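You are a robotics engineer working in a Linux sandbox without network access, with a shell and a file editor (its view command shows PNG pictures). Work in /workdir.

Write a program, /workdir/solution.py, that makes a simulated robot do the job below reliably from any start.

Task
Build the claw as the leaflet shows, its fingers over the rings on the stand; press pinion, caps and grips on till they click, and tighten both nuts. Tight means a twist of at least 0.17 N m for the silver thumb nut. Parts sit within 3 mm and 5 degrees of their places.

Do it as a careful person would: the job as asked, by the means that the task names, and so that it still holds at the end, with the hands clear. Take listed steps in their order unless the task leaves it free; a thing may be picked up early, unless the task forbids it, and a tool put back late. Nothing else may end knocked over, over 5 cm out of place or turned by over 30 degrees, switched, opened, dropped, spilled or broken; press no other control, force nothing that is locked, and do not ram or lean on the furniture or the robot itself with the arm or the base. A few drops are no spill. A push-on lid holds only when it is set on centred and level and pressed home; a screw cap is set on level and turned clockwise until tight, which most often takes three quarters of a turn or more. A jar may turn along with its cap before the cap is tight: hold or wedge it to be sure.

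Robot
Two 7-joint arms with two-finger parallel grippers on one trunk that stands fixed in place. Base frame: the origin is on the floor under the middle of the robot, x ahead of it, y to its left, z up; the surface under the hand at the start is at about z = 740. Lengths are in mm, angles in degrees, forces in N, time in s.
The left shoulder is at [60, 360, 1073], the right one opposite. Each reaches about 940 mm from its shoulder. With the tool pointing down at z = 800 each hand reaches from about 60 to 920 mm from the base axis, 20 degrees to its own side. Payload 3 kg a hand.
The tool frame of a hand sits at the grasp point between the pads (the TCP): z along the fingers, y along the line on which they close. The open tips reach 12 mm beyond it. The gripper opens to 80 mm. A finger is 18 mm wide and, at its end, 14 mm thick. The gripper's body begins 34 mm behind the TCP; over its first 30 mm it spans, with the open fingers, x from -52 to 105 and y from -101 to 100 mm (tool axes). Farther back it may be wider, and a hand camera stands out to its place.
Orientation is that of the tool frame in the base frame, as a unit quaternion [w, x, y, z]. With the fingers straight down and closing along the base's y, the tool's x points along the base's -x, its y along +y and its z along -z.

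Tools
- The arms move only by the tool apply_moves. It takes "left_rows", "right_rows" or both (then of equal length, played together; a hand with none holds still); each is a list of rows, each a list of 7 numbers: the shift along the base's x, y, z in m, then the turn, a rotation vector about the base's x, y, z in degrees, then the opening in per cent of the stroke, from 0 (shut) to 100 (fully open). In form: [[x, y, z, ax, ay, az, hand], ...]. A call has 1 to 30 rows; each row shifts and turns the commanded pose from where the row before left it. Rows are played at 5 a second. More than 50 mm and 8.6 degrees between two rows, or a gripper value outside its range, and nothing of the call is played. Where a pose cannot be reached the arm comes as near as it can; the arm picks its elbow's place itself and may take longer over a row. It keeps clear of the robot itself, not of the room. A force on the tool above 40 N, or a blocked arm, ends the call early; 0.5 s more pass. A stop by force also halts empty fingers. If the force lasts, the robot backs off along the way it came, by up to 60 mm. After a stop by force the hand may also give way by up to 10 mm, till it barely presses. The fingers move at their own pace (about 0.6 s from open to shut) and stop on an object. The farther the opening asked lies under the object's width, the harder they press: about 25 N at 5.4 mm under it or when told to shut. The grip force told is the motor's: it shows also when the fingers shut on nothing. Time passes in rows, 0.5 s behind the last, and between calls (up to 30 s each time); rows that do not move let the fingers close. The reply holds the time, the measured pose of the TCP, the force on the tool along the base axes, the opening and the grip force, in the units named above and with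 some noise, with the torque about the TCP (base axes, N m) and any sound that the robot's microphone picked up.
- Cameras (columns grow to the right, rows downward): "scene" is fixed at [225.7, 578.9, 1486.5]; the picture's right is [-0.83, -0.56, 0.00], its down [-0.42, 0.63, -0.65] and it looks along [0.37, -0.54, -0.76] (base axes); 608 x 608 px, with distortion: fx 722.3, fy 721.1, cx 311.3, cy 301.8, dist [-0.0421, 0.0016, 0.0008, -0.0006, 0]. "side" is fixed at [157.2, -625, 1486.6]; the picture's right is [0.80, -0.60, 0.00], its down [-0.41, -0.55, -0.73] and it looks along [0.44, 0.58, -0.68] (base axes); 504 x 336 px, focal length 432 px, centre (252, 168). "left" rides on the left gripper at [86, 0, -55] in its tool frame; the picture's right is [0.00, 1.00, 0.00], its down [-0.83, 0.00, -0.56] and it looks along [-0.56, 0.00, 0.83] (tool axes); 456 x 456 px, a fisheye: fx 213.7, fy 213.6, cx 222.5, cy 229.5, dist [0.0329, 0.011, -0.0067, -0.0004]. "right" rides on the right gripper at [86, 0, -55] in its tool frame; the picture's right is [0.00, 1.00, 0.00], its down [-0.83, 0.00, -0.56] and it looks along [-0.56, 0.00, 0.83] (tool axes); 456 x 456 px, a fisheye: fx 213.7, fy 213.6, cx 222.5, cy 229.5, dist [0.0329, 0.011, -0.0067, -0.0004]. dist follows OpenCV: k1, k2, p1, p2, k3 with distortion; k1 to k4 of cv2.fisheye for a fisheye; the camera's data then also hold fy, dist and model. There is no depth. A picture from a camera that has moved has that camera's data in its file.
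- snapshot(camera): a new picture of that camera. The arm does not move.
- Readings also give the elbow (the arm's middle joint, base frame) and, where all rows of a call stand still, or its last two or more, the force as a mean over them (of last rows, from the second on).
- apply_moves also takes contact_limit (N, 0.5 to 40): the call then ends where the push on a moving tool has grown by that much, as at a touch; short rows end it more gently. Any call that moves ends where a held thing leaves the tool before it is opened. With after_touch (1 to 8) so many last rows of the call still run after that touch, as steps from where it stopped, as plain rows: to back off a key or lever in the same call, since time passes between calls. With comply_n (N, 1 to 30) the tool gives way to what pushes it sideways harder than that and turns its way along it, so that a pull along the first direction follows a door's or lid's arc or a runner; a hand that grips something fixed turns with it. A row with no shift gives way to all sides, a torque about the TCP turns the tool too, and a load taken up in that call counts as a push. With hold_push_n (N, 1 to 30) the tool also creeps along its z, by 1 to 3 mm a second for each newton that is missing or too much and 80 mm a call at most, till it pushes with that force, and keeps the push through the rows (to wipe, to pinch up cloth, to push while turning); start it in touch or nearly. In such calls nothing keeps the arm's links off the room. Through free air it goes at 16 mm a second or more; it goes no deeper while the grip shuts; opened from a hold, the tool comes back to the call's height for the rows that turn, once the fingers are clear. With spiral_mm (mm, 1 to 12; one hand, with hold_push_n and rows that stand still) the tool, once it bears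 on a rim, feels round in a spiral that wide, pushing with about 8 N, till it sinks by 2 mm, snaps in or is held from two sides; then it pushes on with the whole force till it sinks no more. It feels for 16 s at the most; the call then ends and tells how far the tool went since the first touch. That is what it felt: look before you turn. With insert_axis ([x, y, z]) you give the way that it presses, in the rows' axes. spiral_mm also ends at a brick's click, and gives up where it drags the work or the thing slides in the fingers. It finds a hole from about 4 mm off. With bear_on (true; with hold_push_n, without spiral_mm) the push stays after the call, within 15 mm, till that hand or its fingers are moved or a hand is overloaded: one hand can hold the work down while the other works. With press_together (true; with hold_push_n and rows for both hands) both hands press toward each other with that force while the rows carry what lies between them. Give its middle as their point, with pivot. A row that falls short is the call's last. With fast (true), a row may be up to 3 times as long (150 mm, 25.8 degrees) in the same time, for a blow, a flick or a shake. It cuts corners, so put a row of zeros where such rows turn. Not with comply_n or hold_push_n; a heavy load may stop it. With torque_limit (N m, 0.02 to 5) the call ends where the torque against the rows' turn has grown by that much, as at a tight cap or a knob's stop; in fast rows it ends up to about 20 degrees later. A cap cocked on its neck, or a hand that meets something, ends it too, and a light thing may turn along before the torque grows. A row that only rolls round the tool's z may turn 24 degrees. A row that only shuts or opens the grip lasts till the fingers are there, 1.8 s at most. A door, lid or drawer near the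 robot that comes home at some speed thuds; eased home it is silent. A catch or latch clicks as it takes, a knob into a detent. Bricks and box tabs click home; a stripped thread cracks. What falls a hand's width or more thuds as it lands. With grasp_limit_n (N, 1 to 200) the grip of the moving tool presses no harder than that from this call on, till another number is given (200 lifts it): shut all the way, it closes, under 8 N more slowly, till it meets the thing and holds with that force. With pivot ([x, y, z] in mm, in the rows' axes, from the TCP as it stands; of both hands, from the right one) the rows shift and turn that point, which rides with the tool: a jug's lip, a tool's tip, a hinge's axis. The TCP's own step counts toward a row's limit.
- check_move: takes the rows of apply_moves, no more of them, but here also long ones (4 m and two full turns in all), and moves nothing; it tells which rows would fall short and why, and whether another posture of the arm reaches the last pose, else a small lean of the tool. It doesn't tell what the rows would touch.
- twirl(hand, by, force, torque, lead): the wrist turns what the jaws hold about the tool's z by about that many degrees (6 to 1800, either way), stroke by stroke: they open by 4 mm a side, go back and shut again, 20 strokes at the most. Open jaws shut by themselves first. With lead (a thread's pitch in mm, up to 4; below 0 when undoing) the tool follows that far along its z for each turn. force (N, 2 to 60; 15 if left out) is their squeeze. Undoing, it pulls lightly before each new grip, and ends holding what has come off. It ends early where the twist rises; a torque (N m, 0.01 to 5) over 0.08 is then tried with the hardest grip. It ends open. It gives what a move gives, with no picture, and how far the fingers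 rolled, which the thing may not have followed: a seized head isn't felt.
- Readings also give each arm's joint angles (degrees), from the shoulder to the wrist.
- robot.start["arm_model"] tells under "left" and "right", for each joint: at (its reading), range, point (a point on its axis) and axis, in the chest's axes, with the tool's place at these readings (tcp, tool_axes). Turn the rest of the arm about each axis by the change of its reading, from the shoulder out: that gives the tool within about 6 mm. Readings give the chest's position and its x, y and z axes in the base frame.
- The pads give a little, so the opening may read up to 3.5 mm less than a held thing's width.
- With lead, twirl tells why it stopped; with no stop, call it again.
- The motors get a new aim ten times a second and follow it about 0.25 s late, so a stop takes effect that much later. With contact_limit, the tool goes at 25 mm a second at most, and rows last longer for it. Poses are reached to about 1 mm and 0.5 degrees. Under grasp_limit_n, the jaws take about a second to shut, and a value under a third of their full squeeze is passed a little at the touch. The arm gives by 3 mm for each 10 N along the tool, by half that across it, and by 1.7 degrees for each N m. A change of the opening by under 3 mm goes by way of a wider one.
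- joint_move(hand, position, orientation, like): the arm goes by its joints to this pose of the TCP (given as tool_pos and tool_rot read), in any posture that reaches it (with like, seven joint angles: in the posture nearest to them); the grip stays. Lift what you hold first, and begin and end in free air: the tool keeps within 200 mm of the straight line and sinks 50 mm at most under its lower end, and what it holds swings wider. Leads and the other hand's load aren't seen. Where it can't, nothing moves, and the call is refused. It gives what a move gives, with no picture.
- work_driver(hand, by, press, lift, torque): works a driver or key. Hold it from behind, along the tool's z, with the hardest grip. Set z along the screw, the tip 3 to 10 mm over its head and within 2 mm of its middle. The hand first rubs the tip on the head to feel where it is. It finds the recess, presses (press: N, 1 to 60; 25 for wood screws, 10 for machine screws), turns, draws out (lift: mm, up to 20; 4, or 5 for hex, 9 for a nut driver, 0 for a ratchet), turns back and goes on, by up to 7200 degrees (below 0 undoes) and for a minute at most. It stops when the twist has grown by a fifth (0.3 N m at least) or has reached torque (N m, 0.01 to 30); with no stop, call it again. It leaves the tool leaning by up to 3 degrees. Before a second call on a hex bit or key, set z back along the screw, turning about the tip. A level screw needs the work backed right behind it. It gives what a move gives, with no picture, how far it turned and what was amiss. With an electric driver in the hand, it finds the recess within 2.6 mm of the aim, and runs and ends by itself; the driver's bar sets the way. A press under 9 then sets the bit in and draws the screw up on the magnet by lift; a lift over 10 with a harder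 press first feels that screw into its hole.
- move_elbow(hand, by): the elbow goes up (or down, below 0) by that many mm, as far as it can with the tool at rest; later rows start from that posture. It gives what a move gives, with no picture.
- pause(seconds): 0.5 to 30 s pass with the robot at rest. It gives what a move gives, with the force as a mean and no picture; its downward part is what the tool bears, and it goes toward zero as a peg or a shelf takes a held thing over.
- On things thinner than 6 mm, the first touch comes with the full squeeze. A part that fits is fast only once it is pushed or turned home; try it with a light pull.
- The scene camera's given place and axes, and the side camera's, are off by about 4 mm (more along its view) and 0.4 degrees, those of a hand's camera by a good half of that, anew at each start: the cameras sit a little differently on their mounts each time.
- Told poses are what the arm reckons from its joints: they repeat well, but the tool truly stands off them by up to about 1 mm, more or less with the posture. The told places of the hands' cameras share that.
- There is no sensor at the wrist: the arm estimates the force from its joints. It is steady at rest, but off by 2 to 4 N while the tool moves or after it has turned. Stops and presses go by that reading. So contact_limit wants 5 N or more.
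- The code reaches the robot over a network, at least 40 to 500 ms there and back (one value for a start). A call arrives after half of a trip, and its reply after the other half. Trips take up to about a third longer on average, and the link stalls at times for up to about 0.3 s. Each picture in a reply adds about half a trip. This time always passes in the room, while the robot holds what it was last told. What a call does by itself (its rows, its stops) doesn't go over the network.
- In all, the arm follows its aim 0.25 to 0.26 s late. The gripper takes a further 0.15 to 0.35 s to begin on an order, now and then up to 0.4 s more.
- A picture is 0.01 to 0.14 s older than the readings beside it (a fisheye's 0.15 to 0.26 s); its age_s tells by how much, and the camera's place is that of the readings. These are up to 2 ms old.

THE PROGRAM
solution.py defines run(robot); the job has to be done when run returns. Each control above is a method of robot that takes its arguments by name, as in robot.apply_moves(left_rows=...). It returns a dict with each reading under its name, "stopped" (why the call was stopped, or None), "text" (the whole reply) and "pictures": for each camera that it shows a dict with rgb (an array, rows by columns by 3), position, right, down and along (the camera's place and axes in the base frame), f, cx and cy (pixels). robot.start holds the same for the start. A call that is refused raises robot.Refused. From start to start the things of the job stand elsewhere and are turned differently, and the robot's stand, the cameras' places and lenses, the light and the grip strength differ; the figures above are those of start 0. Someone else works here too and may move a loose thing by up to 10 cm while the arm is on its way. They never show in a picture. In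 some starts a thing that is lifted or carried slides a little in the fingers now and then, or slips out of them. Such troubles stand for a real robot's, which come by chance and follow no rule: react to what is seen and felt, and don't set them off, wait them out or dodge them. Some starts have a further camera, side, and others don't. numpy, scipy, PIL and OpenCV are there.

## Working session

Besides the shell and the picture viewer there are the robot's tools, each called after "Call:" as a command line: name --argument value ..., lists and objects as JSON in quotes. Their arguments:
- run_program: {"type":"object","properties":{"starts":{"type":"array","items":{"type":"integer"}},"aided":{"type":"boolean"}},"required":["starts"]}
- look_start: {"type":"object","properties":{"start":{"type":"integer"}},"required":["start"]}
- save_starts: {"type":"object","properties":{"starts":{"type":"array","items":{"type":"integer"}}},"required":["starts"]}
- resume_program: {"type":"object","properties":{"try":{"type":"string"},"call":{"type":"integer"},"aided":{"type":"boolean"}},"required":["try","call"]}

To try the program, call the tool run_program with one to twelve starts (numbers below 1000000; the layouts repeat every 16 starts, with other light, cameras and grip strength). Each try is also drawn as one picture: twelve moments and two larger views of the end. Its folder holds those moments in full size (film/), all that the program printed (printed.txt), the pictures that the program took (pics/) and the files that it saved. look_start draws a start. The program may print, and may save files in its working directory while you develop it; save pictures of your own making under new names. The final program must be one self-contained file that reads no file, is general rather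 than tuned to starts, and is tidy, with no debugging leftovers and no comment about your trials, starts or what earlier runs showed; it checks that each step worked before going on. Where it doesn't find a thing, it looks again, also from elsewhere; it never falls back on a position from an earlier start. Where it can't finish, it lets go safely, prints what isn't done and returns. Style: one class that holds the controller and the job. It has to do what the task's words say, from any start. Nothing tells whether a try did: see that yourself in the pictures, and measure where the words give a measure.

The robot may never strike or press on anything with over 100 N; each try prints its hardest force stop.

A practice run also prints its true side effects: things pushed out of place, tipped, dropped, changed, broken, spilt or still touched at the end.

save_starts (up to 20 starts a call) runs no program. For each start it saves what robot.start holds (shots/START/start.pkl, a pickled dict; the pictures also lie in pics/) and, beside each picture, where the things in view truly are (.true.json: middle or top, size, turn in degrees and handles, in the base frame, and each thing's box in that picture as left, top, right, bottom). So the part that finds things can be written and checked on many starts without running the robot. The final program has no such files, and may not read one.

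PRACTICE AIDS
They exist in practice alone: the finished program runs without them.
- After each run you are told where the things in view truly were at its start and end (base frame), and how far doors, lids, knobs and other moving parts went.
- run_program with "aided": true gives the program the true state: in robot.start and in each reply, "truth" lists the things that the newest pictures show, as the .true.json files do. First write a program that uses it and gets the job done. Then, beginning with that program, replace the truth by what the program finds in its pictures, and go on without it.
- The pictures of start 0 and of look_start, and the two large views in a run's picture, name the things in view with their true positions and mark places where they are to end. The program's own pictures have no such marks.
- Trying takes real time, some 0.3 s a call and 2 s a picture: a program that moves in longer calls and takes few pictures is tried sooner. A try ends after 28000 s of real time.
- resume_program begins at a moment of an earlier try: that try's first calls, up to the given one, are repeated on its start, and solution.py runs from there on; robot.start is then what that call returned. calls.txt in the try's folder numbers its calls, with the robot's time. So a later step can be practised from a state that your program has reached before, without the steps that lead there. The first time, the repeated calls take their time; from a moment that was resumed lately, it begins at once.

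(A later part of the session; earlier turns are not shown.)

```bash
cd /workdir; cat src/a_geometry.py src/b_kit.py
```

```text
"""Builds the claw kit on its stand in the order of the leaflet.

Every thing is a small solid model whose edges are fitted to the hand cameras' pictures.
Lengths are in mm and angles in degrees; a pose is a 4 x 4 matrix.
"""
from collections import Counter
from contextlib import suppress
from functools import cache
from itertools import chain, product
from types import SimpleNamespace

import cv2
import numpy as np
from scipy import ndimage
from scipy.optimize import least_squares
from scipy.spatial import ConvexHull
from scipy.spatial.transform import Rotation


# ---------------------------------------------------------------- poses

def pose(x=0.0, y=0.0, z=0.0, yaw=0.0, pitch=0.0, roll=0.0):
    matrix = twist((x, y, z, 0, 0, yaw))
    return matrix @ twist((0, 0, 0, 0, pitch, 0)) @ twist((0, 0, 0, roll, 0, 0)) if pitch or roll else matrix


def twist(vector):
    """The pose of a shift and a rotation vector."""
    matrix = np.eye(4)
    matrix[:3, :3] = cv2.Rodrigues(np.radians(np.asarray(vector[3:], float)))[0]
    matrix[:3, 3] = vector[:3]
    return matrix


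def untwist(matrix):
    return np.r_[matrix[:3, 3], Rotation.from_matrix(matrix[:3, :3]).as_rotvec(degrees=True)]


def inverse(matrix):
    return np.linalg.inv(matrix)


def apply(matrix, points):
    return np.asarray(points, float) @ matrix[:3, :3].T + matrix[:3, 3]


def distance(matrix, other):
    return np.linalg.norm((matrix - other)[:3, 3])


def heading(matrix):
    return np.degrees(np.arctan2(matrix[1, 0], matrix[0, 0]))


def lean(matrix):
    return np.degrees(np.arccos(np.clip(matrix[2, 2], -1, 1)))


def wrap(angle, period=360.0):
    return (angle + period / 2) % period - period / 2


def unit(vectors):
    return vectors / (np.linalg.norm(vectors, axis=-1, keepdims=True) + 1e-12)


def polar(radius, angle):
    angle = np.radians(angle)
    return np.stack([radius * np.cos(angle), radius * np.sin(angle)], -1)


# ---------------------------------------------------------------- solid models

def arc(x, y, radius, start=0, stop=360):
    count = int(abs(stop - start) / 7.5) + 1
    return polar(radius, np.linspace(start, stop, count, endpoint=stop - start != 360)) + (x, y)


def box(x0, x1, y0, y1, radius=0.0):
    if not radius:
        return np.array([(x1, y1), (x0, y1), (x0, y0), (x1, y0)], float)
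    corners = box(x0 + radius, x1 - radius, y0 + radius, y1 - radius)
    return np.vstack([arc(x, y, radius, 90 * i, 90 * i + 90) for i, (x, y) in enumerate(corners)])


def teeth(radius, angles):
    """The outline of gear teeth of module 2 on this pitch radius."""
    flank = [(-2.3, -1.6), (0, -1.4), (1.9, -0.5), (1.9, 0.5), (0, 1.4), (-2.3, 1.6)]
    return np.array([polar(radius + out, angle + np.degrees(side / (radius + out)))
                     for angle in angles for out, side in flank])


def along(line, step, closed=True):
    """Evenly spread points of a polyline, and its direction at each."""
    line = np.vstack([line, line[:1]]) if closed else np.asarray(line, float)
    sides = np.diff(line, axis=0)
    ends = np.r_[0, np.cumsum(np.linalg.norm(sides, axis=1))]
    count = max(int(ends[-1] / step), 12)
    at = (np.arange(count) + 0.5) * ends[-1] / count
    side = np.searchsorted(ends, at) - 1
    return line[side] + unit(sides)[side] * (at - ends[side])[:, None], unit(sides)[side]


def level(points, z):
    return np.c_[points, np.full(len(points), float(z))]


def prism(outline, low, high, top=1.0, foot=1.0, side=1.0):
    """An upright prism; top, foot and side say how far its edges are trusted in a picture."""
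    return SimpleNamespace(outline=outline, low=low, high=high, top=top, foot=foot, side=side)


def mark(line, z, facing=1, ink=0, closed=True):
    """A line on a level face: the rim of a hole or a label, or a light (1) or dark (-1) stroke."""
    return SimpleNamespace(line=line, z=z, facing=facing, ink=ink, closed=closed)


def solid(prisms, marks=(), step=1.0, cell=0.25):
    """Samples the edges of a model and rasters its footprints."""
    rows = []
    for body in prisms:
        body.points, direction = along(body.outline, step)
        body.normals = direction[:, ::-1] * (1, -1)
        for z, facing, weight in ((body.high, 1, body.top), (body.low, -1, body.foot)):
            if weight:
                rest = np.tile([facing, body.high - body.low, weight, 0], (len(direction), 1))
                rows.append(np.c_[level(body.points, z), level(direction, 0), level(body.normals, 0), rest])
        body.cell, body.corner = cell, body.outline.min(0) - 10
        cells = (body.outline - body.corner) / cell
        inside = np.zeros(tuple((cells.max(0) + 10 / cell).astype(int)), np.uint8)
        cv2.fillPoly(inside, [np.round(cells[:, ::-1] * 16).astype(np.int32)], 1, shift=4)
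        body.depth = (ndimage.distance_transform_edt(inside) - ndimage.distance_transform_edt(1 - inside)) * cell
    for item in marks:
        points, direction = along(item.line, step, item.closed)
        rest = np.tile([0, 0, 0, item.facing, 0, 3 if item.ink else 1, item.ink], (len(points), 1))
        rows.append(np.c_[level(points, item.z), level(direction, 0), rest])
    rows = np.vstack(rows)
    centre = np.average([np.r_[np.argwhere(body.depth > 0).mean(0) * cell + body.corner, (body.low + body.high) / 2]
                         for body in prisms], 0, [(body.depth > 0).sum() * (body.high - body.low) for body in prisms])
    return SimpleNamespace(prisms=prisms, cell=cell, step=step, points=rows[:, :3], tangents=rows[:, 3:6],
                           normals=rows[:, 6:9], facing=rows[:, 9], wall=rows[:, 10], weight=rows[:, 11],
                           ink=rows[:, 12], centre=centre)


def rests(shape, rolls, two_faced):
    """The poses in which a shape lies still on level ground, its centre over the origin; upright first."""
    faces = ConvexHull(shape.points - shape.centre).equations
    feet = -faces[:, :3] * faces[:, 3:]
    stable = faces[((feet @ faces[:, :3].T + faces[:, 3]).max(1) < 0.02) & ~(two_faced & (faces[:, 2] > 0.9))]
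    found = [pose(*-shape.centre[:2])]
    for x, y, z, depth in stable[np.argsort(-stable[:, 3])]:
        tip, way = np.degrees(np.arccos(np.clip(-z, -1, 1))), 0 if rolls else np.degrees(np.arctan2(y, x))
        rest = pose(z=-depth, yaw=way, pitch=tip) @ pose(yaw=-way) @ pose(*-shape.centre)
        if -depth < 22 and all(lean(rest @ inverse(other)) > 12 for other in found):
            found.append(rest)
    return found


def depth_in(body, points):
    """How far points lie within a prism's footprint; below 0 outside it."""
    cells = np.clip((points[..., :2] - body.corner) / body.cell + 0.5, 0, np.array(body.depth.shape) - 1).astype(int)
    return body.depth[cells[..., 0], cells[..., 1]]


def gap(points, things):
    """The least distance, up to 9 mm, from some points to things given as (shape, place); below 0 inside one."""
    least = 9.0
    for shape, place in things:
        local = (points - place[:3, 3]) @ place[:3, :3]
        for body in shape.prisms:
            apart = np.maximum(local[:, 2] - body.high, body.low - local[:, 2])
            near = apart < least
            if near.any():
                least = np.maximum(apart[near], -depth_in(body, local[near])).min(initial=least)
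            if least < -3:
                return least
    return least


def covered(shape, points, eye, margin):
    """Which points the shape, grown by the margin, hides from the eye (all in the shape's frame)."""
    rays = eye - points
    rise = np.where(np.abs(rays[:, 2]) < 1e-6, 1e-6, rays[:, 2])
    hidden = np.zeros(len(points), bool)
    for body in shape.prisms:
        ends = np.clip((np.array([[body.low - margin], [body.high + margin]]) - points[:, 2]) / rise, 0, 1)
        some = np.flatnonzero((ends[0] != ends[1]) & ~hidden)
        share = np.linspace(ends[0, some], ends[1, some], 14)
        hidden[some] = (depth_in(body, points[some] + share[..., None] * rays[some]) > -margin).any(0)
    return hidden


def edges_seen(shape, eye):
    """Points, directions, weights and inks of the edges that show from the eye (in the shape's frame)."""
    rays = eye - shape.points
    face = rays[:, 2] * shape.facing > 0
    slant = (unit(rays) * shape.normals).sum(1)
    wall = shape.wall * slant / np.linalg.norm(rays, axis=1)
    weight = shape.weight * (face | (slant > 0)) * np.where(face & (slant > 0), 0.5, 1)
    weight = weight * np.where((wall > 0.004) & (wall < 0.014), 0.3, 1)
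    rows = [np.c_[shape.points, shape.tangents, weight, shape.ink][weight > 0]]
    for body in shape.prisms:
        if body.side:
            front = ((eye[:2] - body.points) * body.normals).sum(1) > 0
            heights = np.arange(body.low + 1, body.high - 0.9, shape.step)
            for index in np.flatnonzero(front != np.roll(front, 1)):
                x, y = (body.points[index] + body.points[index - 1]) / 2
                rows.append(np.array([[x, y, z, 0, 0, 1, body.side, 0] for z in heights]))
    rows = np.vstack(rows)
    rows = rows[~covered(shape, rows[:, :3], eye, -2 * shape.cell)]
    return rows[:, :3], rows[:, 3:6], rows[:, 6], rows[:, 7]


# ---------------------------------------------------------------- the kit

STUDS = -34, 56


def holes(places, top, radius=2.75):
    return [mark(arc(x, y, radius), z, facing) for x, y in places for z, facing in ((top, 1), (0, -1))]


def capped(radius, height):
    return solid([prism(arc(0, 0, radius), 0, height - 1.3, top=0.6),
                  prism(arc(0, 0, radius - 1.3), height - 1.3, height, top=0.6, foot=0, side=0)],
                 [mark(arc(0, 0, 2.8), 0, -1)], step=0.7)


def finger(side):
    knee, tip = np.array([64.0, -12.1]), np.array([99.0, -26.9])
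    corner = polar(7.04, 73.2)
    outline = np.vstack([arc(0, 0, 7, 79.3, 259.3), knee - corner, arc(*tip, 7, -112.9, 67.1), knee + corner])
    return solid([prism((outline * (1, side))[::side], 0, 8),
                  prism(arc(tip[0], tip[1] * side, 3), 8, 22.5, top=0.3, foot=0.3)],
                 holes([(0, 0), (38, -7.2 * side)], 8))


def stand():
    deck = np.vstack([arc(80, 48, 10, 0, 90), [(-4, 58)], arc(-40, 40, 6, 108, 180), arc(-42, -3, 4, 180, 270),
                      [(-6.5, -7)], arc(-0.5, -52, 6, 180, 270), arc(80, -48, 10, 270, 360)])
    pivots = [(x, y * side, side) for x, y in ((0, 18.2), (38, 11)) for side in (1, -1)]
    prisms = [prism(deck, -4, -0.3, side=0), prism(box(-76, 166, -76, 76), -48, -35.3, side=0),
              prism(box(127, 153, -46, 46), -35, 7.7, side=0),
              prism(box(-57.6, -11.6, -45.4, -19.4), -32, -16.5, 0, 0, 0)]
    prisms += [prism(arc(x, y, 2.5), 0, 9.4, 0, 0, 0) for x, y, _ in pivots]
    prisms += [prism(arc(x, 0, 2.5), 0, 22, 0, 0, 0) for x in STUDS]
    marks = [mark(polar(np.array([9, 56]), 35 * side) + (x, y), 0, ink=1, closed=False) for x, y, side in pivots]
    marks += [mark(arc(139.75, y, 9.95), 8.05, ink=-1) for y in (19.96, -19.96)]
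    return solid(prisms, marks, step=3, cell=0.5)


def tray(*ribs):
    rims = [box(-123, 123, y - 2, y + 2) for y in (-107, 107)] + [box(x - 2, x + 2, -109, 109) for x in (-121, 121)]
    return solid([prism(box(-123, 123, -109, 109, 8), 0, 4, top=0, side=0)] + [prism(rim, 0, 7.9, 0, 0, 0) for rim in rims]
                 + [prism(box(x - 2.5, x + 2.5, -80, -25), 4, 12, 0, 0, 0) for x in ribs],
                 [mark(box(-123, 123, -109, 109, 8), 7.5)], step=6, cell=0.5)


PIN = prism(arc(50, 0, 2.5), 8, 23.5, top=0.2, foot=0.2, side=0.5)
SHAPES = {
    'servo': solid([prism(box(-20, 20, -10, 10), 0, 30), prism(box(-27, 27, -9, 9), 20.5, 22.5, foot=0.3, side=0),
                    prism(arc(10, 0, 2.9), 30, 36, 0.5, 0.5, 0.5), prism(box(-38, -27, -4, 4), 19, 23, 0, 0, 0)],
                   [mark(box(-17, -4, -8.5, 8.5), 30)]),
    'arm': solid([prism(np.vstack([[(14.07, 6.5)], teeth(18, range(45, 326, 20)), [(14.07, -6.5)],
                                   arc(50, 0, 6.5, -90, 90)]), 0, 8, foot=0.5, side=0), PIN], holes([(0, 0)], 8)),
    'pinion': solid([prism(teeth(10, range(0, 360, 36)), 0, 8, side=0.3), prism(arc(0, 0, 6.8), 8, 15.7, foot=0)],
                    [mark(arc(0, 0, 3), 0, -1)], step=0.7),
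    'link': solid([prism(np.vstack([arc(0, 0, 6.5, 90, 270), arc(50, 0, 6.5, -90, 90)]), 0, 8), PIN],
                  holes([(0, 0)], 8)),
    'spacer': solid([prism(arc(0, 0, 6), 0, 10)], holes([(0, 0)], 10), step=0.7),
    'cover': solid([prism(box(-56, 56, -23, 23), 0, 5, side=0)], holes([(-45, 0), (45, 0)], 5), step=1.5),
    'nut': solid([prism(arc(0, 0, 11.7), 5, 13), prism(arc(0, 0, 5), 0, 5, 0, 0.3, 0)], holes([(0, 0)], 13, 2.6)),
    'left finger': finger(1),
    'right finger': finger(-1),
    'cap': capped(6.5, 11.9),
    'grip': capped(8.5, 18.9),
    'stand': stand(),
    'dark tray': tray(),
    'blue tray': tray(14.6, 70.6),
    'leaflet': solid([prism(np.array([(0, 0), (240, 0), (158, 250)], float), -218, 218)], step=20, cell=1),
}

# Redness, blueness and lightness beside the table's wood, and how far each may stray.
WHITE = (-0.1, 0.14, 0.45), (0.06, 0.07, 0.3)
ORANGE = (0.41, -0.3, -0.08), (0.1, 0.14, 0.4)
COLOURS = {
    'servo': ((-0.3, 0.6, -0.35), (0.12, 0.1, 0.4)), 'link': ((-0.74, 0.16, -0.13), (0.16, 0.09, 0.4)),
    'pinion': ((0.68, 0.2, -0.25), (0.2, 0.12, 0.4)), 'spacer': ((0.06, -0.2, -0.25), (0.09, 0.2, 0.45)),
    'cover': ((0.08, -0.62, -0.03), (0.1, 0.2, 0.4)), 'grip': ((-0.12, 0.27, -0.68), (0.07, 0.08, 0.18)),
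    'arm': WHITE, 'nut': WHITE, 'cap': WHITE, 'left finger': ORANGE, 'right finger': ORANGE,
    'stand': ((-0.14, 0.23, -0.33), (0.06, 0.07, 0.22)), 'dark tray': ((-0.12, 0.24, -0.52), (0.06, 0.08, 0.2)),
    'blue tray': ((-0.32, 0.39, -0.14), (0.08, 0.09, 0.35)),
}
# The turn after which a part looks the same again.
PERIODS = dict.fromkeys(SHAPES, 360) | {'cover': 180, 'pinion': 36, 'spacer': 0, 'nut': 0, 'cap': 0, 'grip': 0}


def hold(x, y, width, low, high, yaw=0.0, cost=0.0):
    """A spot for the jaws on a part, between two heights; yaw None is round, and cost None not good for fitting."""
    return SimpleNamespace(x=x, y=y, width=width, low=low, high=high, yaw=yaw, cost=cost)


def finger_holds(side):
    return ([hold(x, -0.189 * x * side, 14, 1.3, 8, -10.7 * side, cost)
             for x, cost in ((50, 0), (58, 1), (42, 2), (30, None), (18, None), (6, None))]
            + [hold(x, (15 - 0.423 * x) * side, 14, 1.3, 8, -22.9 * side, None) for x in (76, 90)]
            + [hold(99, -26.9 * side, 6, 10, 23, None, None)])


PIN_HOLD = hold(50, 0, 5, 10, 24, None, None)
HOLDS = {
    'servo': [hold(13, 0, 20, 21, 30)] + [hold(x, 0, 20, 16, 30, 0, None) for x in (0, -8, 8, -15, 15)]
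    + [hold(10, 0, 6, 31.3, 36, None, None), hold(0, 0, 40, 1.3, 12, 90, None)],
    'arm': [hold(x, 0, 13, 1.3, 8, 0, cost) for x, cost in ((31, 0), (37, 2), (44, 5))]
    + [hold(0, 0, 40, 1.3, 8, yaw, None) for yaw in (-5, 15, -25)] + [PIN_HOLD],
    'link': [hold(x, 0, 13, 1.3, 8, 0, abs(x - 36) / 5) for x in (36, 30, 42, 24, 16, 8)] + [PIN_HOLD],
    'cover': [hold(x, 0, 46, -0.8, 5, 0, abs(x) / 4) for x in (0, -12, 12)],
    'left finger': finger_holds(1), 'right finger': finger_holds(-1),
    'pinion': [hold(0, 0, 14, 9.2, 16, None), hold(0, 0, 24, 1.3, 8, None, None)],
    'spacer': [hold(0, 0, 12, 4.7, 10, None), hold(0, 0, 12, 1.3, 10, None, None)],
    'nut': [hold(0, 0, 24, 4.5, 13, None)], 'cap': [hold(0, 0, 13, 2.5, 11.5, None)],
    'grip': [hold(0, 0, 17, 4.7, 19, None)],
}
RESTS = {kind: rests(SHAPES[kind], PERIODS[kind] < 180, kind in ('spacer', 'cover')) for kind in HOLDS}
# How far above its place a part meets what it goes on.
ENTRIES = {'servo': 15, 'arm': 9.5, 'pinion': 8, 'link': 9.5, 'spacer': 22, 'cover': 12, 'nut': 7,
           'left finger': 16, 'right finger': 16, 'cap': 8, 'grip': 15}
BARS, FINGERS = ('arm', 'link'), ('left finger', 'right finger')
# How far a part that is in place may shift, rise and turn, and the parts whose play moves the place of another.
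PLAY = (dict.fromkeys(HOLDS, (0.5, 0, 0.5)) | dict.fromkeys(BARS, (0.15, 0, 4))
        | dict.fromkeys(FINGERS, (1, 0, 1.5)) | {'pinion': (0.3, 0, 4), 'servo': (0.4, 0, 1), 'nut': (0.2, 2, 0)})
SUPPORTS = {'arm': ('arm',), 'pinion': ('servo', 'arm'), 'cap': FINGERS, 'grip': FINGERS}
PRESSED = 'pinion', 'cap', 'grip'
# How far above its place a part is let go: the jaws have no room beside a spacer there, and a nut meets its thread.
RELEASES = dict.fromkeys(HOLDS, 0) | {'spacer': 4.5, 'nut': 5}
# Where a part that does not go on is tried next: ahead of the aim, beside it, and turned by so many of its steps.
FEELS = [(0, 0, 0), (0.9, 0, 1), (-0.9, 0, -1), (0, 0.9, -0.5), (0, -0.9, 0.5), (1.8, 0, 0), (-1.8, 0, 0)]
TURNS = {'pinion': 6, 'arm': 1.5}

# The leaflet's steps: each part and its place on the stand.
LEAFLET = [('servo', pose(-34.6, -32.4, -31)), ('arm', pose(0, 18.2, 0, 35)), ('arm', pose(0, -18.2, 0, -35)),
           ('pinion', pose(-24.6, -32.4, 0, 12)), ('link', pose(38, 11, 0, 35)), ('link', pose(38, -11, 0, -35)),
           ('spacer', pose(56, 0, 0)), ('spacer', pose(-34, 0, 0)), ('cover', pose(11, 0, 10)),
           ('nut', pose(-34, 0, 15)), ('nut', pose(56, 0, 15)),
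           ('left finger', pose(40.96, 46.88, 8)), ('right finger', pose(40.96, -46.88, 8)),
           ('cap', pose(78.96, 39.68, 16)), ('cap', pose(78.96, -39.68, 16)),
           ('cap', pose(40.96, 46.88, 16)), ('cap', pose(40.96, -46.88, 16)),
           ('grip', pose(139.96, 19.98, 16)), ('grip', pose(139.96, -19.98, 16))]


def side_of(seat):
    return np.sign(seat[1, 3])


def leeway(part, reach):
    """Places that a part on the stand may have taken: as the claw swings by up to this angle, or along its thread."""
    angles = np.arange(-reach, reach + 0.1, 5 / 7)
    if part.kind in FINGERS:
        line = 35 * side_of(part.seat)
        return [pose(*polar(50, line + swing(part) + angle) - polar(50, line)) @ part.seat for angle in angles]
    if part.kind in BARS + ('pinion',):
        return [part.seat @ pose(yaw=swing(part) + angle) for angle in angles]
    return [pose(z=z) @ part.seat for z in (np.arange(0, 5.1, 0.5) if part.kind == 'nut' else [0])]


def swing(part):
    """The angle by which a part has turned off its seat; of a finger, that of the arm and link that carry it."""
    if part.kind not in FINGERS:
        return heading(inverse(part.seat) @ part.place)
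    line = 35 * side_of(part.seat)
    x, y = polar(50, line) + apply(part.place - part.seat, (70, 0, 0))[:2]
    return np.degrees(np.arctan2(y, x)) - line
```

```bash
cd /workdir; sed -n 1,420p src/f_job.py
```

```text
# ---------------------------------------------------------------- the job

TRANSIT = DECK + 75
DRAW = 40
# A nut's thread pitch, the wrist's turn in one stroke, and the twist in N m to which it is tightened.
PITCH, STROKE, TIGHT = 0.8, 240, 0.27
# The share of a thing's outline that has to show for it to count as seen.
SEEN = 0.28
# Where the left hand stops to look at the table, with the right one 480 mm beside it.
SWEEPS = [[(505, 360), (645, 360), (780, 360), (780, 120), (645, 120), (505, 120)],
          [(x, y) for y, row in ((0, 1), (240, -1), (480, 1)) for x in (430, 575, 720)[::row]]]


class Setback(Exception):
    """A step did not go as planned."""


class ClawBuilder:
    """Drives the two arms and builds the claw with them."""

    def __init__(self, robot):
        self.robot = robot
        self.readings = dict(robot.start)
        self.mount = dict.fromkeys(HANDS, MOUNT)
        self.offset = dict.fromkeys(HANDS, np.zeros(3))
        self.opening = {hand: self.width(hand) for hand in HANDS}
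        self.push = dict.fromkeys(HANDS, 0.0)
        self.wood = {}
        self.stand = self.leaflet = self.carry = None
        self.trays, self.loose, self.built, self.misses, self.doubts = [], [], [], [], []
        self.clicked = self.drawn = self.done = False

    # ------------------------------------------------------------ readings and moves

    def call(self, control, **arguments):
        try:
            reply = getattr(self.robot, control)(**arguments)
        except self.robot.Refused as refusal:
            raise Setback(f'{control} was refused: {refusal}') from refusal
        self.readings.update(reply)
        self.clicked |= 'snap' in str(reply.get('heard'))
        return reply

    def tool(self, hand):
        matrix = pose(*self.readings[hand + '_tool_pos'] + self.offset[hand])
        matrix[:3, :3] = Rotation.from_quat(np.roll(self.readings[hand + '_tool_rot'], -1)).as_matrix()
        return matrix

    def width(self, hand):
        return self.readings[hand + '_gripper_width']

    def row(self, hand, shift=(0, 0, 0), turn=(0, 0, 0)):
        return np.r_[np.divide(shift, 1000), turn, np.clip(self.opening[hand] / 0.8, 0, 100)].tolist()

    def rows(self, hand, here, goal, step=45.0):
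        """Rows that lead the tool from one pose to another, and one that lets it come to rest."""
        start, end, rows = coordinates(hand, here), coordinates(hand, goal), []
        count = int(max(np.linalg.norm((end - start)[:3]) / step, np.linalg.norm((end - start)[3:]) / 8)) + 1
        for values in np.linspace(start, end, count + 1)[1:]:
            there = from_coordinates(values)
            turn = untwist(there @ inverse(here))[3:]
            parts = int(np.linalg.norm(turn) / 8.55) + 1
            rows += [self.row(hand, (there - here)[:3, 3] / parts, turn / parts)] * parts
            here = there
        return rows + [self.row(hand)]

    def play(self, rows, **options):
        """Plays each hand's rows together; returns whether a limit that was asked for ended them."""
        count = max(map(len, rows.values()))
        rows = {hand + '_rows': own + [self.row(hand)] * (count - len(own)) for hand, own in rows.items()}
        for first in range(0, count, 30):
            batch = {name: own[first:first + 30] for name, own in rows.items()}
            stopped = self.call('apply_moves', **batch, **options)['stopped']
            if stopped and 'as much as was asked' not in stopped:
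                raise Setback(stopped)
            if stopped:
                return True
        return False

    def move(self, hand, *goals, step=45.0, rest=2, **options):
        """Leads the tool through the goals, taking back the push that the last move has left."""
        starts, self.push[hand] = (raised(self.tool(hand), -self.push[hand]),) + goals, 0.0
        rows = [row for here, goal in zip(starts, goals) for row in self.rows(hand, here, goal, step)]
        return self.play({hand: rows + [self.row(hand)] * rest}, **options)

    def sink(self, hand, goal, step=2.5):
        """Lowers the tool to the goal, or till it bears on something; returns how far it stays above the goal."""
        while True:
            before = self.tool(hand)[2, 3]
            stopped = self.move(hand, goal, step=step, rest=1, contact_limit=14)
            above = self.tool(hand)[2, 3] - goal[2, 3]
            if not stopped or above < 1 or before - self.tool(hand)[2, 3] < 1:
                self.push[hand] = above if above > 0.7 and not stopped else 0.0
                return above
            goal = raised(self.tool(hand), -above)

    def steer(self, hand, goal, height, share=0.6):
        """A pose at this height over the goal. It mends just a share of the tool's miss, as short moves overshoot."""
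        return pose(*(raised(goal, height) - self.tool(hand))[:3, 3] * (share, share, 1)) @ self.tool(hand)

    def roll(self, hand, by, shift=(0, 0, 0), step=23.0, **options):
        """Turns the upright tool about its own axis, clockwise below 0."""
        count = int(abs(by) / step) + 1
        rows = [self.row(hand, np.divide(shift, count), (0, 0, by / count))] * count
        return self.play({hand: rows + [self.row(hand)] * 2}, **options)

    def jaws(self, hand, opening, squeeze=200):
        self.opening[hand] = opening
        self.play({hand: [self.row(hand)] * 2}, grasp_limit_n=squeeze)

    def let_go(self, hand, opening=0.0):
        """Eases the push, opens the jaws and lifts them clear."""
        self.carry = None
        if self.push[hand] > 1.3:
            self.move(hand, raised(self.tool(hand), -0.5), rest=0)
        self.jaws(hand, max(opening, self.width(hand) + 3.3))
        self.move(hand, raised(self.tool(hand), 12), raised(self.tool(hand), 45), step=12)

    def travel(self, hand, goal):
        """Goes over all things on the table to the goal, once the other hand has made room."""
        self.park(*HANDS.keys() - {hand})
        self.move(hand, *self.way(hand, goal))
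        if np.abs(untwist(inverse(goal) @ self.tool(hand))).max() > 4:
            raise Setback(f'the {hand} hand fell short of its goal')

    def way(self, hand, goal):
        """Poses that lead up, across and down to the goal, clear of the leaflet."""
        up, over = (raised(tool, max(TRANSIT - tool[2, 3], 0)) for tool in (self.tool(hand), goal))
        between = map(from_coordinates, np.linspace(coordinates(hand, up), coordinates(hand, over), 16))
        if not self.leaflet or min(clearance(hand, raised(tool, -20), [self.leaflet]) for tool in between) > 5:
            return [up, over, goal]
        back = [pose(min(self.leaflet[1][0, 3] - 110 - tool[0, 3], 0)) @ tool for tool in (up, over)]
        return [up, *back, over, goal]

    def park(self, hand):
        goal = pointing(480, 410 * HANDS[hand], 1000)
        if np.linalg.norm((goal - self.tool(hand))[:3, 3]) > 60:
            self.move(hand, *self.way(hand, goal)[:-1], rest=0)

    def unwind(self, hand):
        """Gives an arm whose shoulder has wound itself up its first posture back."""
        if abs(self.readings[hand + '_joint angles'][2]) > 80:
            self.travel(hand, pointing(570, 220 * HANDS[hand], 1020))
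            note('unwind', self.readings[hand + '_joint angles'])
            self.call('joint_move', hand=hand, position=list(self.readings[hand + '_tool_pos']),
                      orientation=list(self.readings[hand + '_tool_rot']),
                      like=list(self.robot.start[hand + '_joint angles']))
            note('unwound', self.readings[hand + '_joint angles'])

    # ------------------------------------------------------------ looking over the table

    def look(self, hand):
        lens = self.call('snapshot', camera=hand)['pictures'][hand]
        rgb, tool = lens['rgb'].astype(np.float32), self.tool(hand)
        return SimpleNamespace(rgb=rgb, grain=grain(rgb, 0.02), lens=lens, hand=hand, tool=tool,
                               camera=tool @ self.mount[hand], width=self.width(hand), wood=self.wood.get(hand))

    def sweep(self, stops):
        """Pictures of the whole table from both hands."""
        views = []
        for hand in HANDS:
            self.park(hand)
            if not self.carry:
                self.opening[hand] = 80
        for x, y in stops:
            goals = {'left': pointing(x, y, TABLE + 195), 'right': pointing(x, y - 480, TABLE + 195)}
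            self.play({hand: self.rows(hand, self.tool(hand), goals[hand]) + [self.row(hand)] * 2 for hand in HANDS})
            views += [self.look(hand) for hand in HANDS]
        return views

    def overlooks(self, hand):
        """Close pictures of the stand from three sides, each taken when it is asked for."""
        for yaw in (0, -80, -160):
            self.opening[hand] = 80
            self.travel(hand, in_reach(hand, self.stand @ pointing(70 + 0.42 * yaw, 0, 76, yaw * HANDS[hand])))
            yield self.look(hand)

    def calibrate(self, hand, views):
        """Finds the camera's mount from the jaws and from the stand seen from three sides; corrects the views."""
        close, mount = list(self.overlooks(hand)), self.mount[hand]
        for _ in range(2):
            mount, stand = tune_mount(close, fit_mount(views + close, mount), self.stand)
        if hand == 'left':
            self.stand = raised(stand, DECK - stand[2, 3])
        shift = (self.stand - stand)[:3, 3]
        self.mount[hand], self.offset[hand] = mount, self.offset[hand] + shift
        note('mount', hand, untwist(inverse(MOUNT) @ mount), 'offset', shift)
        for view in views:
            view.tool = pose(*shift) @ view.tool
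            view.camera = view.tool @ mount

    def survey(self):
        """Calibrates both cameras and finds everything on the table."""
        views = []
        for stops in SWEEPS:
            views += self.sweep(stops)
            whiten(views)
            own = {hand: [view for view in views if view.hand == hand] for hand in HANDS}
            for hand in HANDS:
                self.mount[hand], self.wood[hand] = fit_mount(own[hand], MOUNT), own[hand][0].wood
            for view in views:
                view.camera = view.tool @ self.mount[view.hand]
            self.stand, share = find_stand(views, find_trays(views))
            if share > SEEN:
                break
        else:
            raise Setback('the stand is not to be seen')
        for hand in HANDS:
            self.calibrate(hand, own[hand])
        self.trays = find_trays(views)
        self.leaflet = SHAPES['leaflet'], find_leaflet(views, self.stand) @ pose(roll=90)
        keep('setup', (self.mount, self.offset, self.wood, self.stand, [place for _, place in self.trays], self.leaflet[1]))
        self.take_stock(views, upright=True)

    def work(self, but=None):
        """The stand and the parts on it."""
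        return [(SHAPES['stand'], self.stand)] + solids([part for part in self.built if part is not but], self.stand)

    def relief(self, parts=()):
        relief = relief_of(self.trays + self.work() + solids(parts))
        paint(relief, apply(self.leaflet[1] @ pose(roll=-90), level(box(0, 400, -215, 215), 0)), TABLE + 250)
        return relief

    def missing(self):
        return Counter(kind for kind, _ in LEAFLET[len(self.built):]) - Counter(part.kind for part in self.loose)

    def take_stock(self, views, floor=TABLE, upright=False):
        """Adds to the known loose parts the missing ones that these views show."""
        found = find_parts(views, self.relief(), self.missing(), floor, upright)
        note('stock', dict(self.missing()) if self.loose else '', floor)
        for part in found:
            part.score *= 0.5 ** sum(other.kind == part.kind and distance(other.place, part.place) < 6
                                     for other in self.doubts)
        for part in sorted(found, key=lambda part: -part.score * len(SHAPES[part.kind].points) ** 0.25):
            apart = gap(apply(part.place, inside_of(part.kind)), solids(self.loose) + self.work()[1:]) > 0
            if apart and part.score > 0.15 and part.kind in self.missing():
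                self.loose.append(part)
                note('  found', part.kind, part.place[:3, 3].round(), part.share, part.score, 'lean', lean(part.place)) if not upright or part.score < 0.3 or lean(part.place) > 1 else 0

    def look_round(self, hand, point):
        """Looks for missing parts near a point."""
        self.opening[hand], views = 80, []
        for x, y in ((70, -35), (20, 35)):
            self.travel(hand, in_reach(hand, pointing(min(point[0] + x, 780), point[1] + y, TABLE + 180)))
            views.append(self.look(hand))
        self.take_stock(views)

    def find(self, kind):
        """The loose parts of this kind; where none is known, it looks over the table again, and then on the stand."""
        def known():
            return [part for part in self.loose if part.kind == kind]

        for stops in SWEEPS:
            if not known():
                self.take_stock(self.sweep(stops))
        views = [] if known() else list(self.overlooks(self.nearer_hand()))
        for floor in (TABLE + 12, DECK - 1, DECK + 7, DECK + 14):
            if not known():
                self.take_stock(views, floor)
        if not known():
            self.doubts = []
            raise Setback(f'no {kind} is to be seen')
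        return known()

    def nearer_hand(self):
        return 'left' if self.stand[1, 3] > 0 else 'right'

    # ------------------------------------------------------------ looking closely

    def see_loose(self, part, view, reach):
        """Finds the exact place of a loose part; one that has gone is forgotten and looked for round about."""
        seen = fit_part([view], self.relief(), part.kind, part.rest, reach)
        note('  loose', untwist(inverse(part.place) @ seen.place), seen.share, seen.score)
        keep('loose', (part.kind, seen.place, seen.share))
        if seen.share < (0.7 if part.kind == 'pinion' else 1) * SEEN:
            self.loose = [other for other in self.loose if other is not part]
            self.doubts.append(part)
            self.look_round(view.hand, part.place[:3, 3])
            raise Setback(f'the {part.kind} is not where it was seen')
        before, part.place, part.rest = part.place, seen.place, seen.rest
        if distance(before, part.place) > 3.5 or lean(inverse(before) @ part.place) > 9:
            raise Setback(f'the {part.kind} lies otherwise than it seemed')

    def see_held(self, view):
        """Finds where the carried part sits in the jaws, between which it may have slid and tipped."""
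        kind, held = self.carry.part.kind, self.carry.held
        seen, share = fit_held(view, kind, held)
        note('  held', untwist(seen @ inverse(held)), share, 'w', view.width)
        keep('held', (kind, view.tool @ held, view.tool @ seen, share))
        if share < 0.7 * SEEN or abs(view.width + 1 - self.carry.width) > 2.5:
            raise Setback(f'the {kind} has shifted in the jaws')
        return seen

    def see_stand(self, view, others=()):
        """Finds the exact place of the stand; if it has been moved far, it is looked for on the whole table."""
        shape, others = SHAPES['stand'], self.work()[1:] + list(others)
        for shifts, yaws, due in (([0], [0], 1.3 * SEEN), ((-9, 0, 9), range(-6, 7), SEEN)):
            places = [self.stand @ pose(x, y, 0, yaw) for x, y, yaw in product(shifts, shifts, yaws)]
            place = search([view], shape, places, lattice(4.5, 0.5), others)[0][1]
            place, share = refine([view], shape, place, (2, 2, 0.3, 0, 0, 1), others, raised(place, DECK - place[2, 3]))
            note('  stand', untwist(inverse(self.stand) @ place)[[0, 1, 5]], 'z', place[2, 3] - DECK, share)
            if share > due:
                self.stand = place
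                keep('stand', place)
                return
        place, share = find_stand(self.sweep(SWEEPS[0]), self.trays)
        if share > SEEN:
            self.stand = place
        raise Setback('the stand is not where it was')

    def see_built(self, view, part, others=()):
        """Finds how a part on the stand lies within its play; returns whether it was seen."""
        (shift, rise, turn), shape = PLAY[part.kind], SHAPES[part.kind]
        others = self.work(part)[1:] + list(others)
        for reach in (5,) if self.carry else (5, 30):
            places = [self.stand @ place for place in leeway(part, reach)]
            start = search([view], shape, places, lattice(2 * shift, 0.5), others)[0][1]
            prior = min(places, key=lambda place: np.linalg.norm(untwist(inverse(place) @ start)))
            seen, share = refine([view], shape, start, (shift, shift, rise, 0, 0, turn), others, prior)
            note('  built', part.kind, untwist(inverse(self.stand @ part.seat) @ seen)[[0, 1, 2, 5]], share)
            keep('built', (part.kind, seen, share))
            if share > SEEN:
                part.place = inverse(self.stand) @ seen
                return True
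        return False

    # ------------------------------------------------------------ carrying

    def plan(self, part, seat=None):
        """The best way to carry a part to its seat or, without one, just to take it."""
        period = PERIODS[part.kind] or 15
        goals = {} if seat is None else {turn: self.stand @ seat @ pose(yaw=turn) for turn in range(0, 360, period)}
        there = [self.leaflet] + self.work()
        around = there + self.trays + solids([other for other in self.loose if distance(other.place, part.place) < 260])
        return plan_carry(part, goals, around, there, apply(self.stand, (60, 0, 0)), self.misses)

    def pick(self, plan):
        """Looks at the part from two heights, takes it and lifts it."""
        if plan.cost == np.inf or plan.part.moves > 8:
            raise Setback('the jaws find no good hold on the part')
        hand, part = plan.hand, plan.part
        note('pick', part.kind, hand, 'cost', plan.cost, 'at', part.place[:3, 3].round(), 'grasp', plan.grasp[:3, 3].round(1), 'tool', coordinates(hand, part.place @ plan.grasp)[3:].round(), 'open', plan.opening - plan.width, plan.release - plan.width)
        self.unwind(hand)
        self.opening[hand] = plan.opening
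        self.misses.append(part.place @ plan.grasp)
        self.travel(hand, raised(part.place @ plan.grasp, 65))
        self.misses.pop()
        self.see_loose(part, self.look(hand), 6)
        self.move(hand, raised(part.place @ plan.grasp, 22), step=20)
        self.see_loose(part, self.look(hand), 2)
        goal = part.place @ plan.grasp
        self.misses.append(goal)
        if self.sink(hand, goal, 5) > 2:
            raise Setback(f'the jaws met something beside the {part.kind}')
        self.jaws(hand, 0)
        x, _, z = (inverse(self.tool(hand)) @ goal)[:3, 3]
        note('  shut', untwist(inverse(self.tool(hand)) @ goal), 'w', self.width(hand))
        if abs(self.width(hand) + 1 - plan.width) > 2.5:
            raise Setback(f'the jaws did not shut on the {part.kind}')
        self.misses.pop()
        self.loose = [other for other in self.loose if other is not part]
        self.carry, plan.held = plan, pose(x, 0, z) @ inverse(plan.grasp)
        self.move(hand, raised(self.tool(hand), 25), step=10, rest=0)

    def free_spot(self, kind):
        """A spot of bare table within both hands' reach that has room for this part and the hand."""
        relief, side = self.relief(self.loose), HANDS[self.carry.hand]
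        for tool in self.misses:
            relief[cells_of(tool[:3, 3])] = DECK
        radius = np.linalg.norm((SHAPES[kind].points - SHAPES[kind].centre)[:, :2], axis=1).max()
        spots = level(np.mgrid[390:601:5, -150:301:5].reshape(2, -1).T * (1, side), TABLE)
        bare, low = (ndimage.distance_transform_edt(relief < TABLE + rise)[cells_of(spots)] for rise in (1, 30))
        away = np.linalg.norm(spots - (470, 20 * side, TABLE), axis=1)
        return spots[np.argmax(np.minimum(bare - radius, 35) + np.minimum(low - radius, 120) / 2 - away / 20)]

    def put_down(self):
        """Lays the carried part on a free spot, from where it can be taken anew."""
        hand, part, held, width = self.carry.hand, self.carry.part, self.carry.held, self.carry.width
        seat = next(seat for kind, seat in LEAFLET[len(self.built):] if kind == part.kind)
        goal = plan_rest(hand, part.kind, held, width, self.free_spot(part.kind), heading(self.stand @ seat))
        self.misses.append(goal)
        self.travel(hand, raised(goal, 40))
        above = self.sink(hand, goal, 5)
        note('put down', (goal @ held)[:3, 3].round(), 'lean', lean(goal @ held), 'above', above)
        if above > 7:
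            raise Setback(f'the {part.kind} met something on its way down')
        self.misses.pop()
        part.place = part.rest = pose(*(goal @ held)[:2, 3], TABLE, heading(goal @ held))
        part.moves += 1
        self.loose.append(part)
        self.let_go(hand, width + 10)

    def draw_near(self):
        """Draws the stand a little closer by its rear stud, between the trays; parts in its way are moved first."""
        foot = level(SHAPES['stand'].prisms[1].points, -44)
        goal = max((self.stand @ pose(*polar(-DRAW, angle)) for angle in (0, -10, 10, -20, 20)),
                   key=lambda place: min(gap(apply(place, foot), self.trays), 4))
        for part in list(self.loose):
            if gap(apply(part.place, SHAPES[part.kind].points), [(SHAPES['stand'], goal)]) < 9:
                self.pick(self.plan(part))
                self.put_down()
        hand = self.nearer_hand()
        grasp = pointing(STUDS[0], 0, 28.5 if self.built else 15, -90 * HANDS[hand])
        opening = self.opening[hand] = 32 if self.built else 16
        self.travel(hand, raised(self.stand @ grasp, 35))
        self.see_stand(self.look(hand))
        if self.sink(hand, self.stand @ grasp, 5) > 2:
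            raise Setback('the jaws met something beside the stud')
        self.jaws(hand, 0)
        self.drawn = True
        self.move(hand, goal @ grasp, step=4)
        note('drawn', (goal - self.stand)[:3, 3], self.width(hand))
        self.stand = goal
        self.let_go(hand, opening)
        self.see_stand(self.look(hand))

    # ------------------------------------------------------------ fitting

    def side(self, seat):
        """The parts on the same half of the claw as this seat, by their kind's last word."""
```

```bash
cd /workdir; sed -n 420,900p src/f_job.py
```

```text
        """The parts on the same half of the claw as this seat, by their kind's last word."""
        return {part.kind.split()[-1]: part for part in self.built if side_of(part.seat) == side_of(seat)}

    def aim(self, kind, seat):
        """The seat as the play of the parts under and beside it has left it."""
        side = self.side(seat)
        moved = {name: part.place @ inverse(part.seat) for name, part in side.items()}
        if kind == 'arm' and self.built[-1].kind == 'arm':
            return seat @ pose(yaw=-swing(self.built[-1]) / 2)
        if kind == 'pinion':
            return pose(*apply(moved['servo'], seat[:3, 3]), heading(seat) - 1.8 * swing(side['arm']))
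        if kind in ('cap', 'grip'):
            return moved['finger'] @ seat
        if kind in FINGERS:
            due = np.array([apply(side[name].seat, (50, 0, 0)) for name in BARS])
            pins = np.array([apply(side[name].place, (50, 0, 0)) for name in BARS])
            turn = np.degrees(np.cross(unit(due[1] - due[0]), unit(pins[1] - pins[0]))[2])
            return pose(*pins.mean(0), turn) @ pose(*-due.mean(0)) @ seat
        return seat

    def sight(self, seat):
        """Looks at the carried part and its seat; returns the place that it is due in and its place in the tool."""
        carry = self.carry
        view, kind = self.look(carry.hand), carry.part.kind
        held = self.see_held(view)
        others = [(SHAPES[kind], view.tool @ held)]
        self.see_stand(view, others)
        for part in self.built:
            if part.kind in SUPPORTS.get(kind, ()) and (kind == 'arm' or side_of(part.seat) == side_of(seat)):
                self.see_built(view, part, others)
        place = self.stand @ self.aim(kind, seat) @ pose(yaw=carry.turn)
        if clearance(carry.hand, place @ inverse(held), [self.leaflet] + self.work(), carry.width, 1) < -2:
            raise Setback(f'the {kind} has slid too far in the jaws')
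        return place, held

    def insert(self, seat):
        """Lowers the carried part onto its seat; where it bears on something instead, it is tried a little aside."""
        hand, kind = self.carry.hand, self.carry.part.kind
        entry, self.clicked = ENTRIES[kind] - RELEASES[kind], False
        self.travel(hand, raised(self.stand @ seat @ pose(yaw=self.carry.turn) @ inverse(self.carry.held), entry + 20))
        for forth, across, yaw in FEELS:
            place, held = self.sight(seat)
            ahead, aside = unit((place @ inverse(held))[:3, :2].T * (1, 1, 0))
            home = pose(*forth * ahead + across * aside) @ place @ pose(yaw=yaw * TURNS.get(kind, 0)) @ inverse(held)
            self.move(hand, raised(home, entry + 7), step=5)
            self.move(hand, self.steer(hand, home, entry + 1.5), step=3, rest=1)
            note('  over2', untwist(inverse(place) @ self.tool(hand) @ held))
            above = self.sink(hand, self.steer(hand, home, max(entry - 4, 0)), 2)
            note('  entry', untwist(inverse(place) @ self.tool(hand) @ held), 'above', above)
            if above < 1.5:
                for depth in (2, 3.5, 5, 7) if kind in PRESSED else (2 if kind == 'nut' else 1,):
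                    if not self.clicked:
                        above = self.sink(hand, self.steer(hand, home, -depth, 0)) - depth
                        note('  down ', untwist(inverse(place) @ self.tool(hand) @ held), self.clicked)
                if self.clicked or above < 2.5:
                    return
            self.move(hand, self.steer(hand, home, entry + 2, 0), raised(home, entry + 20), step=6)
        raise Setback(f'the {kind} does not go onto its place')

    def add(self, kind, seat):
        """Takes a part of this kind and puts it on its seat. One that lies badly is laid down elsewhere first."""
        if kind in FINGERS:
            self.line_up()
        part = min(self.find(kind), key=lambda part: distance(self.stand @ seat, part.place))
        release = raised(seat, RELEASES[kind])
        plan = self.plan(part, release)
        while plan.cost > (1e3 if part.moves else 28):
            note('relocate', plan.cost)
            plan = self.plan(part)
            x, y, _ = (inverse(self.stand) @ part.place)[:3, 3]
            if plan.cost > 35 and not self.drawn and x > 100 and abs(y) < 160:
                self.draw_near()
                plan = self.plan(part)
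            self.pick(plan)
            self.put_down()
            plan = self.plan(part, release)
        self.pick(plan)
        self.insert(release)
        part.seat, part.place, part.hand = seat, self.aim(kind, release if kind == 'nut' else seat), plan.hand
        part.checked, part.fast = self.clicked, self.clicked or kind not in PRESSED + ('nut',)
        self.built.append(part)
        self.carry = None
        if kind == 'nut':
            self.wind_back(plan.hand, self.tool(plan.hand))
            self.roll(plan.hand, -STROKE, (0, 0, -1))
            self.push[plan.hand] += 0.5
        self.let_go(plan.hand, plan.release)

    def check(self, part):
        """Makes sure that the part last put on is there; if it is not, it counts as missing again."""
        close = distance(self.tool(part.hand), self.stand @ part.seat) < 120
        for view in chain([self.look(part.hand)] if close else [], self.overlooks(part.hand)):
            self.see_stand(view)
            part.checked = self.see_built(view, part)
            if part.checked:
                return
        self.built.pop()
        raise Setback(f'the {part.kind} is not in its place')

    def press(self, part):
        """Pushes on a part with the shut jaws till it clicks."""
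        top = raised(self.stand @ part.place, SHAPES[part.kind].prisms[-1].high)
        hand, tool = plan_reach(top, range(0, 360, 30), [self.leaflet] + self.work(), 0)
        self.opening[hand], self.clicked = 0, False
        self.travel(hand, raised(tool, 15))
        for depth in (2, 5, 8):
            if not self.clicked:
                self.sink(hand, raised(tool, -depth))
        part.fast = part.checked = self.clicked
        part.hand = hand
        self.let_go(hand)
        if not part.fast:
            raise Setback(f'the {part.kind} does not click')

    def wind_back(self, hand, axis):
        """Rolls the tool to where a stroke begins, and brings it to the axis on the way."""
        tool = self.tool(hand)
        self.roll(hand, mid_yaw(hand, tool) + STROKE / 2 - coordinates(hand, tool)[5], (axis - tool)[:3, 3])

    def tighten(self, nut):
        """Runs a nut down with a light grip, then turns it with a hard one till the wrist twice feels that it is tight."""
        hand, heights = nut.hand, np.arange(nut.place[2, 3] - nut.seat[2, 3], -0.3, -PITCH * STROKE / 360)
        axis = self.stand @ nut.seat @ pointing(0, 0, 17.5)
        axis = pointing(*axis[:3, 3], mid_yaw(hand, axis) + STROKE / 2)
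        self.opening[hand] = 30
        self.travel(hand, raised(axis, 25))
        if self.sink(hand, raised(axis, heights.max(initial=0)), 5) > 2.5:
            raise Setback('the jaws met something beside the nut')
        nut.checked = False
        for height in heights:
            self.jaws(hand, 0, squeeze=12)
            if abs(self.width(hand) - 24) > 3:
                raise Setback('the jaws did not shut on the nut')
            self.roll(hand, -STROKE, (0, 0, -PITCH))
            note('  stroke', height, (inverse(self.stand) @ self.tool(hand))[:3, 3], self.width(hand))
            self.jaws(hand, 30)
            self.wind_back(hand, raised(axis, max(height - 0.5, 0)))
        felt = []
        while len(felt) < 6 and felt[-2:] != [True, True]:
            self.jaws(hand, 0)
            note('  yaw', coordinates(hand, self.tool(hand))[5], self.readings[hand + '_gripper_force'])
            felt.append(self.roll(hand, -40, step=1.5, torque_limit=TIGHT))
            note('  twist', felt, coordinates(hand, self.tool(hand))[5], (inverse(self.stand) @ self.tool(hand))[:3, 3])
            self.jaws(hand, 30)
        self.move(hand, raised(self.tool(hand), 45), step=12)
        self.check(nut)
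        nut.fast = all(felt[-2:]) and nut.place[2, 3] < nut.seat[2, 3] + 1.2
        if not nut.fast:
            raise Setback('the nut is not tight')

    def straighten(self, part, due):
        """Swings an arm, a link or a finger to this angle, by shutting the jaws on its pin where that is due."""
        pivot = part.seat if part.kind in BARS else part.seat @ pose(yaw=35 * side_of(part.seat)) @ pose(-50)
        pin = raised(pivot @ pose(yaw=due) @ pose(50), 18 - pivot[2, 3])
        hand, tool = plan_reach(self.stand @ pin, (0, 180), [self.leaflet] + self.work(), 20)
        end, beyond = inverse(self.stand) @ tool, swing(part) - np.clip(swing(part), due - 5, due + 5)
        start = pivot @ pose(yaw=beyond) @ inverse(pivot) @ end
        self.opening[hand] = 30
        self.travel(hand, raised(self.stand @ start, 30))
        self.see_stand(self.look(hand))
        self.move(hand, raised(self.stand @ start, 14), step=6)
        if self.sink(hand, self.steer(hand, self.stand @ start, 0), 4) > 2:
            raise Setback(f'the jaws met something beside the {part.kind}')
        self.jaws(hand, 0, squeeze=6)
        if beyond:
            self.move(hand, self.stand @ end, step=2)
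        note('straighten', part.kind, swing(part), due, hand, untwist(inverse(self.stand @ end) @ self.tool(hand)), self.width(hand))
        self.let_go(hand, self.width(hand) + 8)

    def line_up(self):
        """Swings arms and fingers back to their places and links along their arms; returns the worst angle left."""
        sides = [self.side(pose(y=y)) for y in (1, -1)]
        leading = [side.get('finger', side['arm']) for side in sides if 'arm' in side]
        linked = [side for side in sides if 'link' in side and 'finger' not in side]
        for mends_left in range(5, -1, -1):
            unseen = leading + [side['link'] for side in linked]
            for view in self.overlooks(self.nearer_hand()):
                self.see_stand(view)
                unseen = [part for part in unseen if not self.see_built(view, part)]
                if not unseen:
                    break
            else:
                raise Setback(f'the {unseen[0].kind} on the stand is not to be seen')
            dues = [(part, 0) for part in leading] + [(side['link'], swing(side['arm'])) for side in linked]
            note('line up', [(part.kind, round(swing(part), 1)) for part, _ in dues])
            off = [(part, due) for part, due in dues if abs(swing(part) - due) > (2 if part.kind == 'arm' else 1.2)]
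            if not off or not mends_left:
                return max((abs(swing(part) - due) for part, due in dues), default=0)
            self.straighten(*off[0])

    # ------------------------------------------------------------ the course of the job

    def recover(self):
        """Frees the hands after a setback, and looks for a part that one of them has lost."""
        if self.carry:
            hand, kind = self.carry.hand, self.carry.part.kind
            self.jaws(hand, 0)
            if self.width(hand) > 2.5:
                self.put_down()
            else:
                self.let_go(hand)
                self.look_round(hand, self.tool(hand)[:3, 3])
            if kind in SUPPORTS:
                self.line_up()
        for hand in HANDS:
            if not self.opening[hand]:
                self.let_go(hand, self.width(hand) + 6)
            elif self.tool(hand)[2, 3] < DECK + 45:
                self.move(hand, raised(self.tool(hand), 45), step=12)

    def advance(self):
        """Does the next thing that the job needs."""
        last = self.built[-1] if self.built else None
        if not self.leaflet:
            self.survey()
        elif not (last or self.drawn) and spare_reach(self.nearer_hand(), self.stand @ pointing(STUDS[1], 0, 30)) < 15:
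            self.draw_near()
        elif last and not last.checked:
            self.check(last)
        elif last and not last.fast:
            (self.tighten if last.kind == 'nut' else self.press)(last)
        elif len(self.built) < len(LEAFLET):
            note('=====', len(self.built), LEAFLET[len(self.built)][0])
            self.add(*LEAFLET[len(self.built)])
        elif self.line_up() < 2.5:
            self.done = True
        else:
            raise Setback('the fingers do not stay over the rings')

    def build(self):
        """Works through the leaflet, trying each step again after a setback, and ends with both hands clear."""
        setbacks, upset = Counter(), None
        while not self.done and setbacks[len(self.built)] < 10:
            try:
                if upset:
                    self.recover()
                    upset = None
                self.advance()
            except Setback as setback:
                note('SETBACK', setback)
                setbacks[len(self.built)] += 1
                upset = setback
        if not self.done:
            undone = [part.kind for part in self.built if not part.fast] + [kind for kind, _ in LEAFLET[len(self.built):]]
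            print(f'Stopped because {upset}. Not done: {", ".join(undone + ["fingers over the rings"])}.')
            with suppress(Setback):
                self.recover()
        for hand in HANDS:
            with suppress(Setback):
                self.park(hand)
        if self.done:
            print('The claw is built.')


def run(robot):
    ClawBuilder(robot).build()
```

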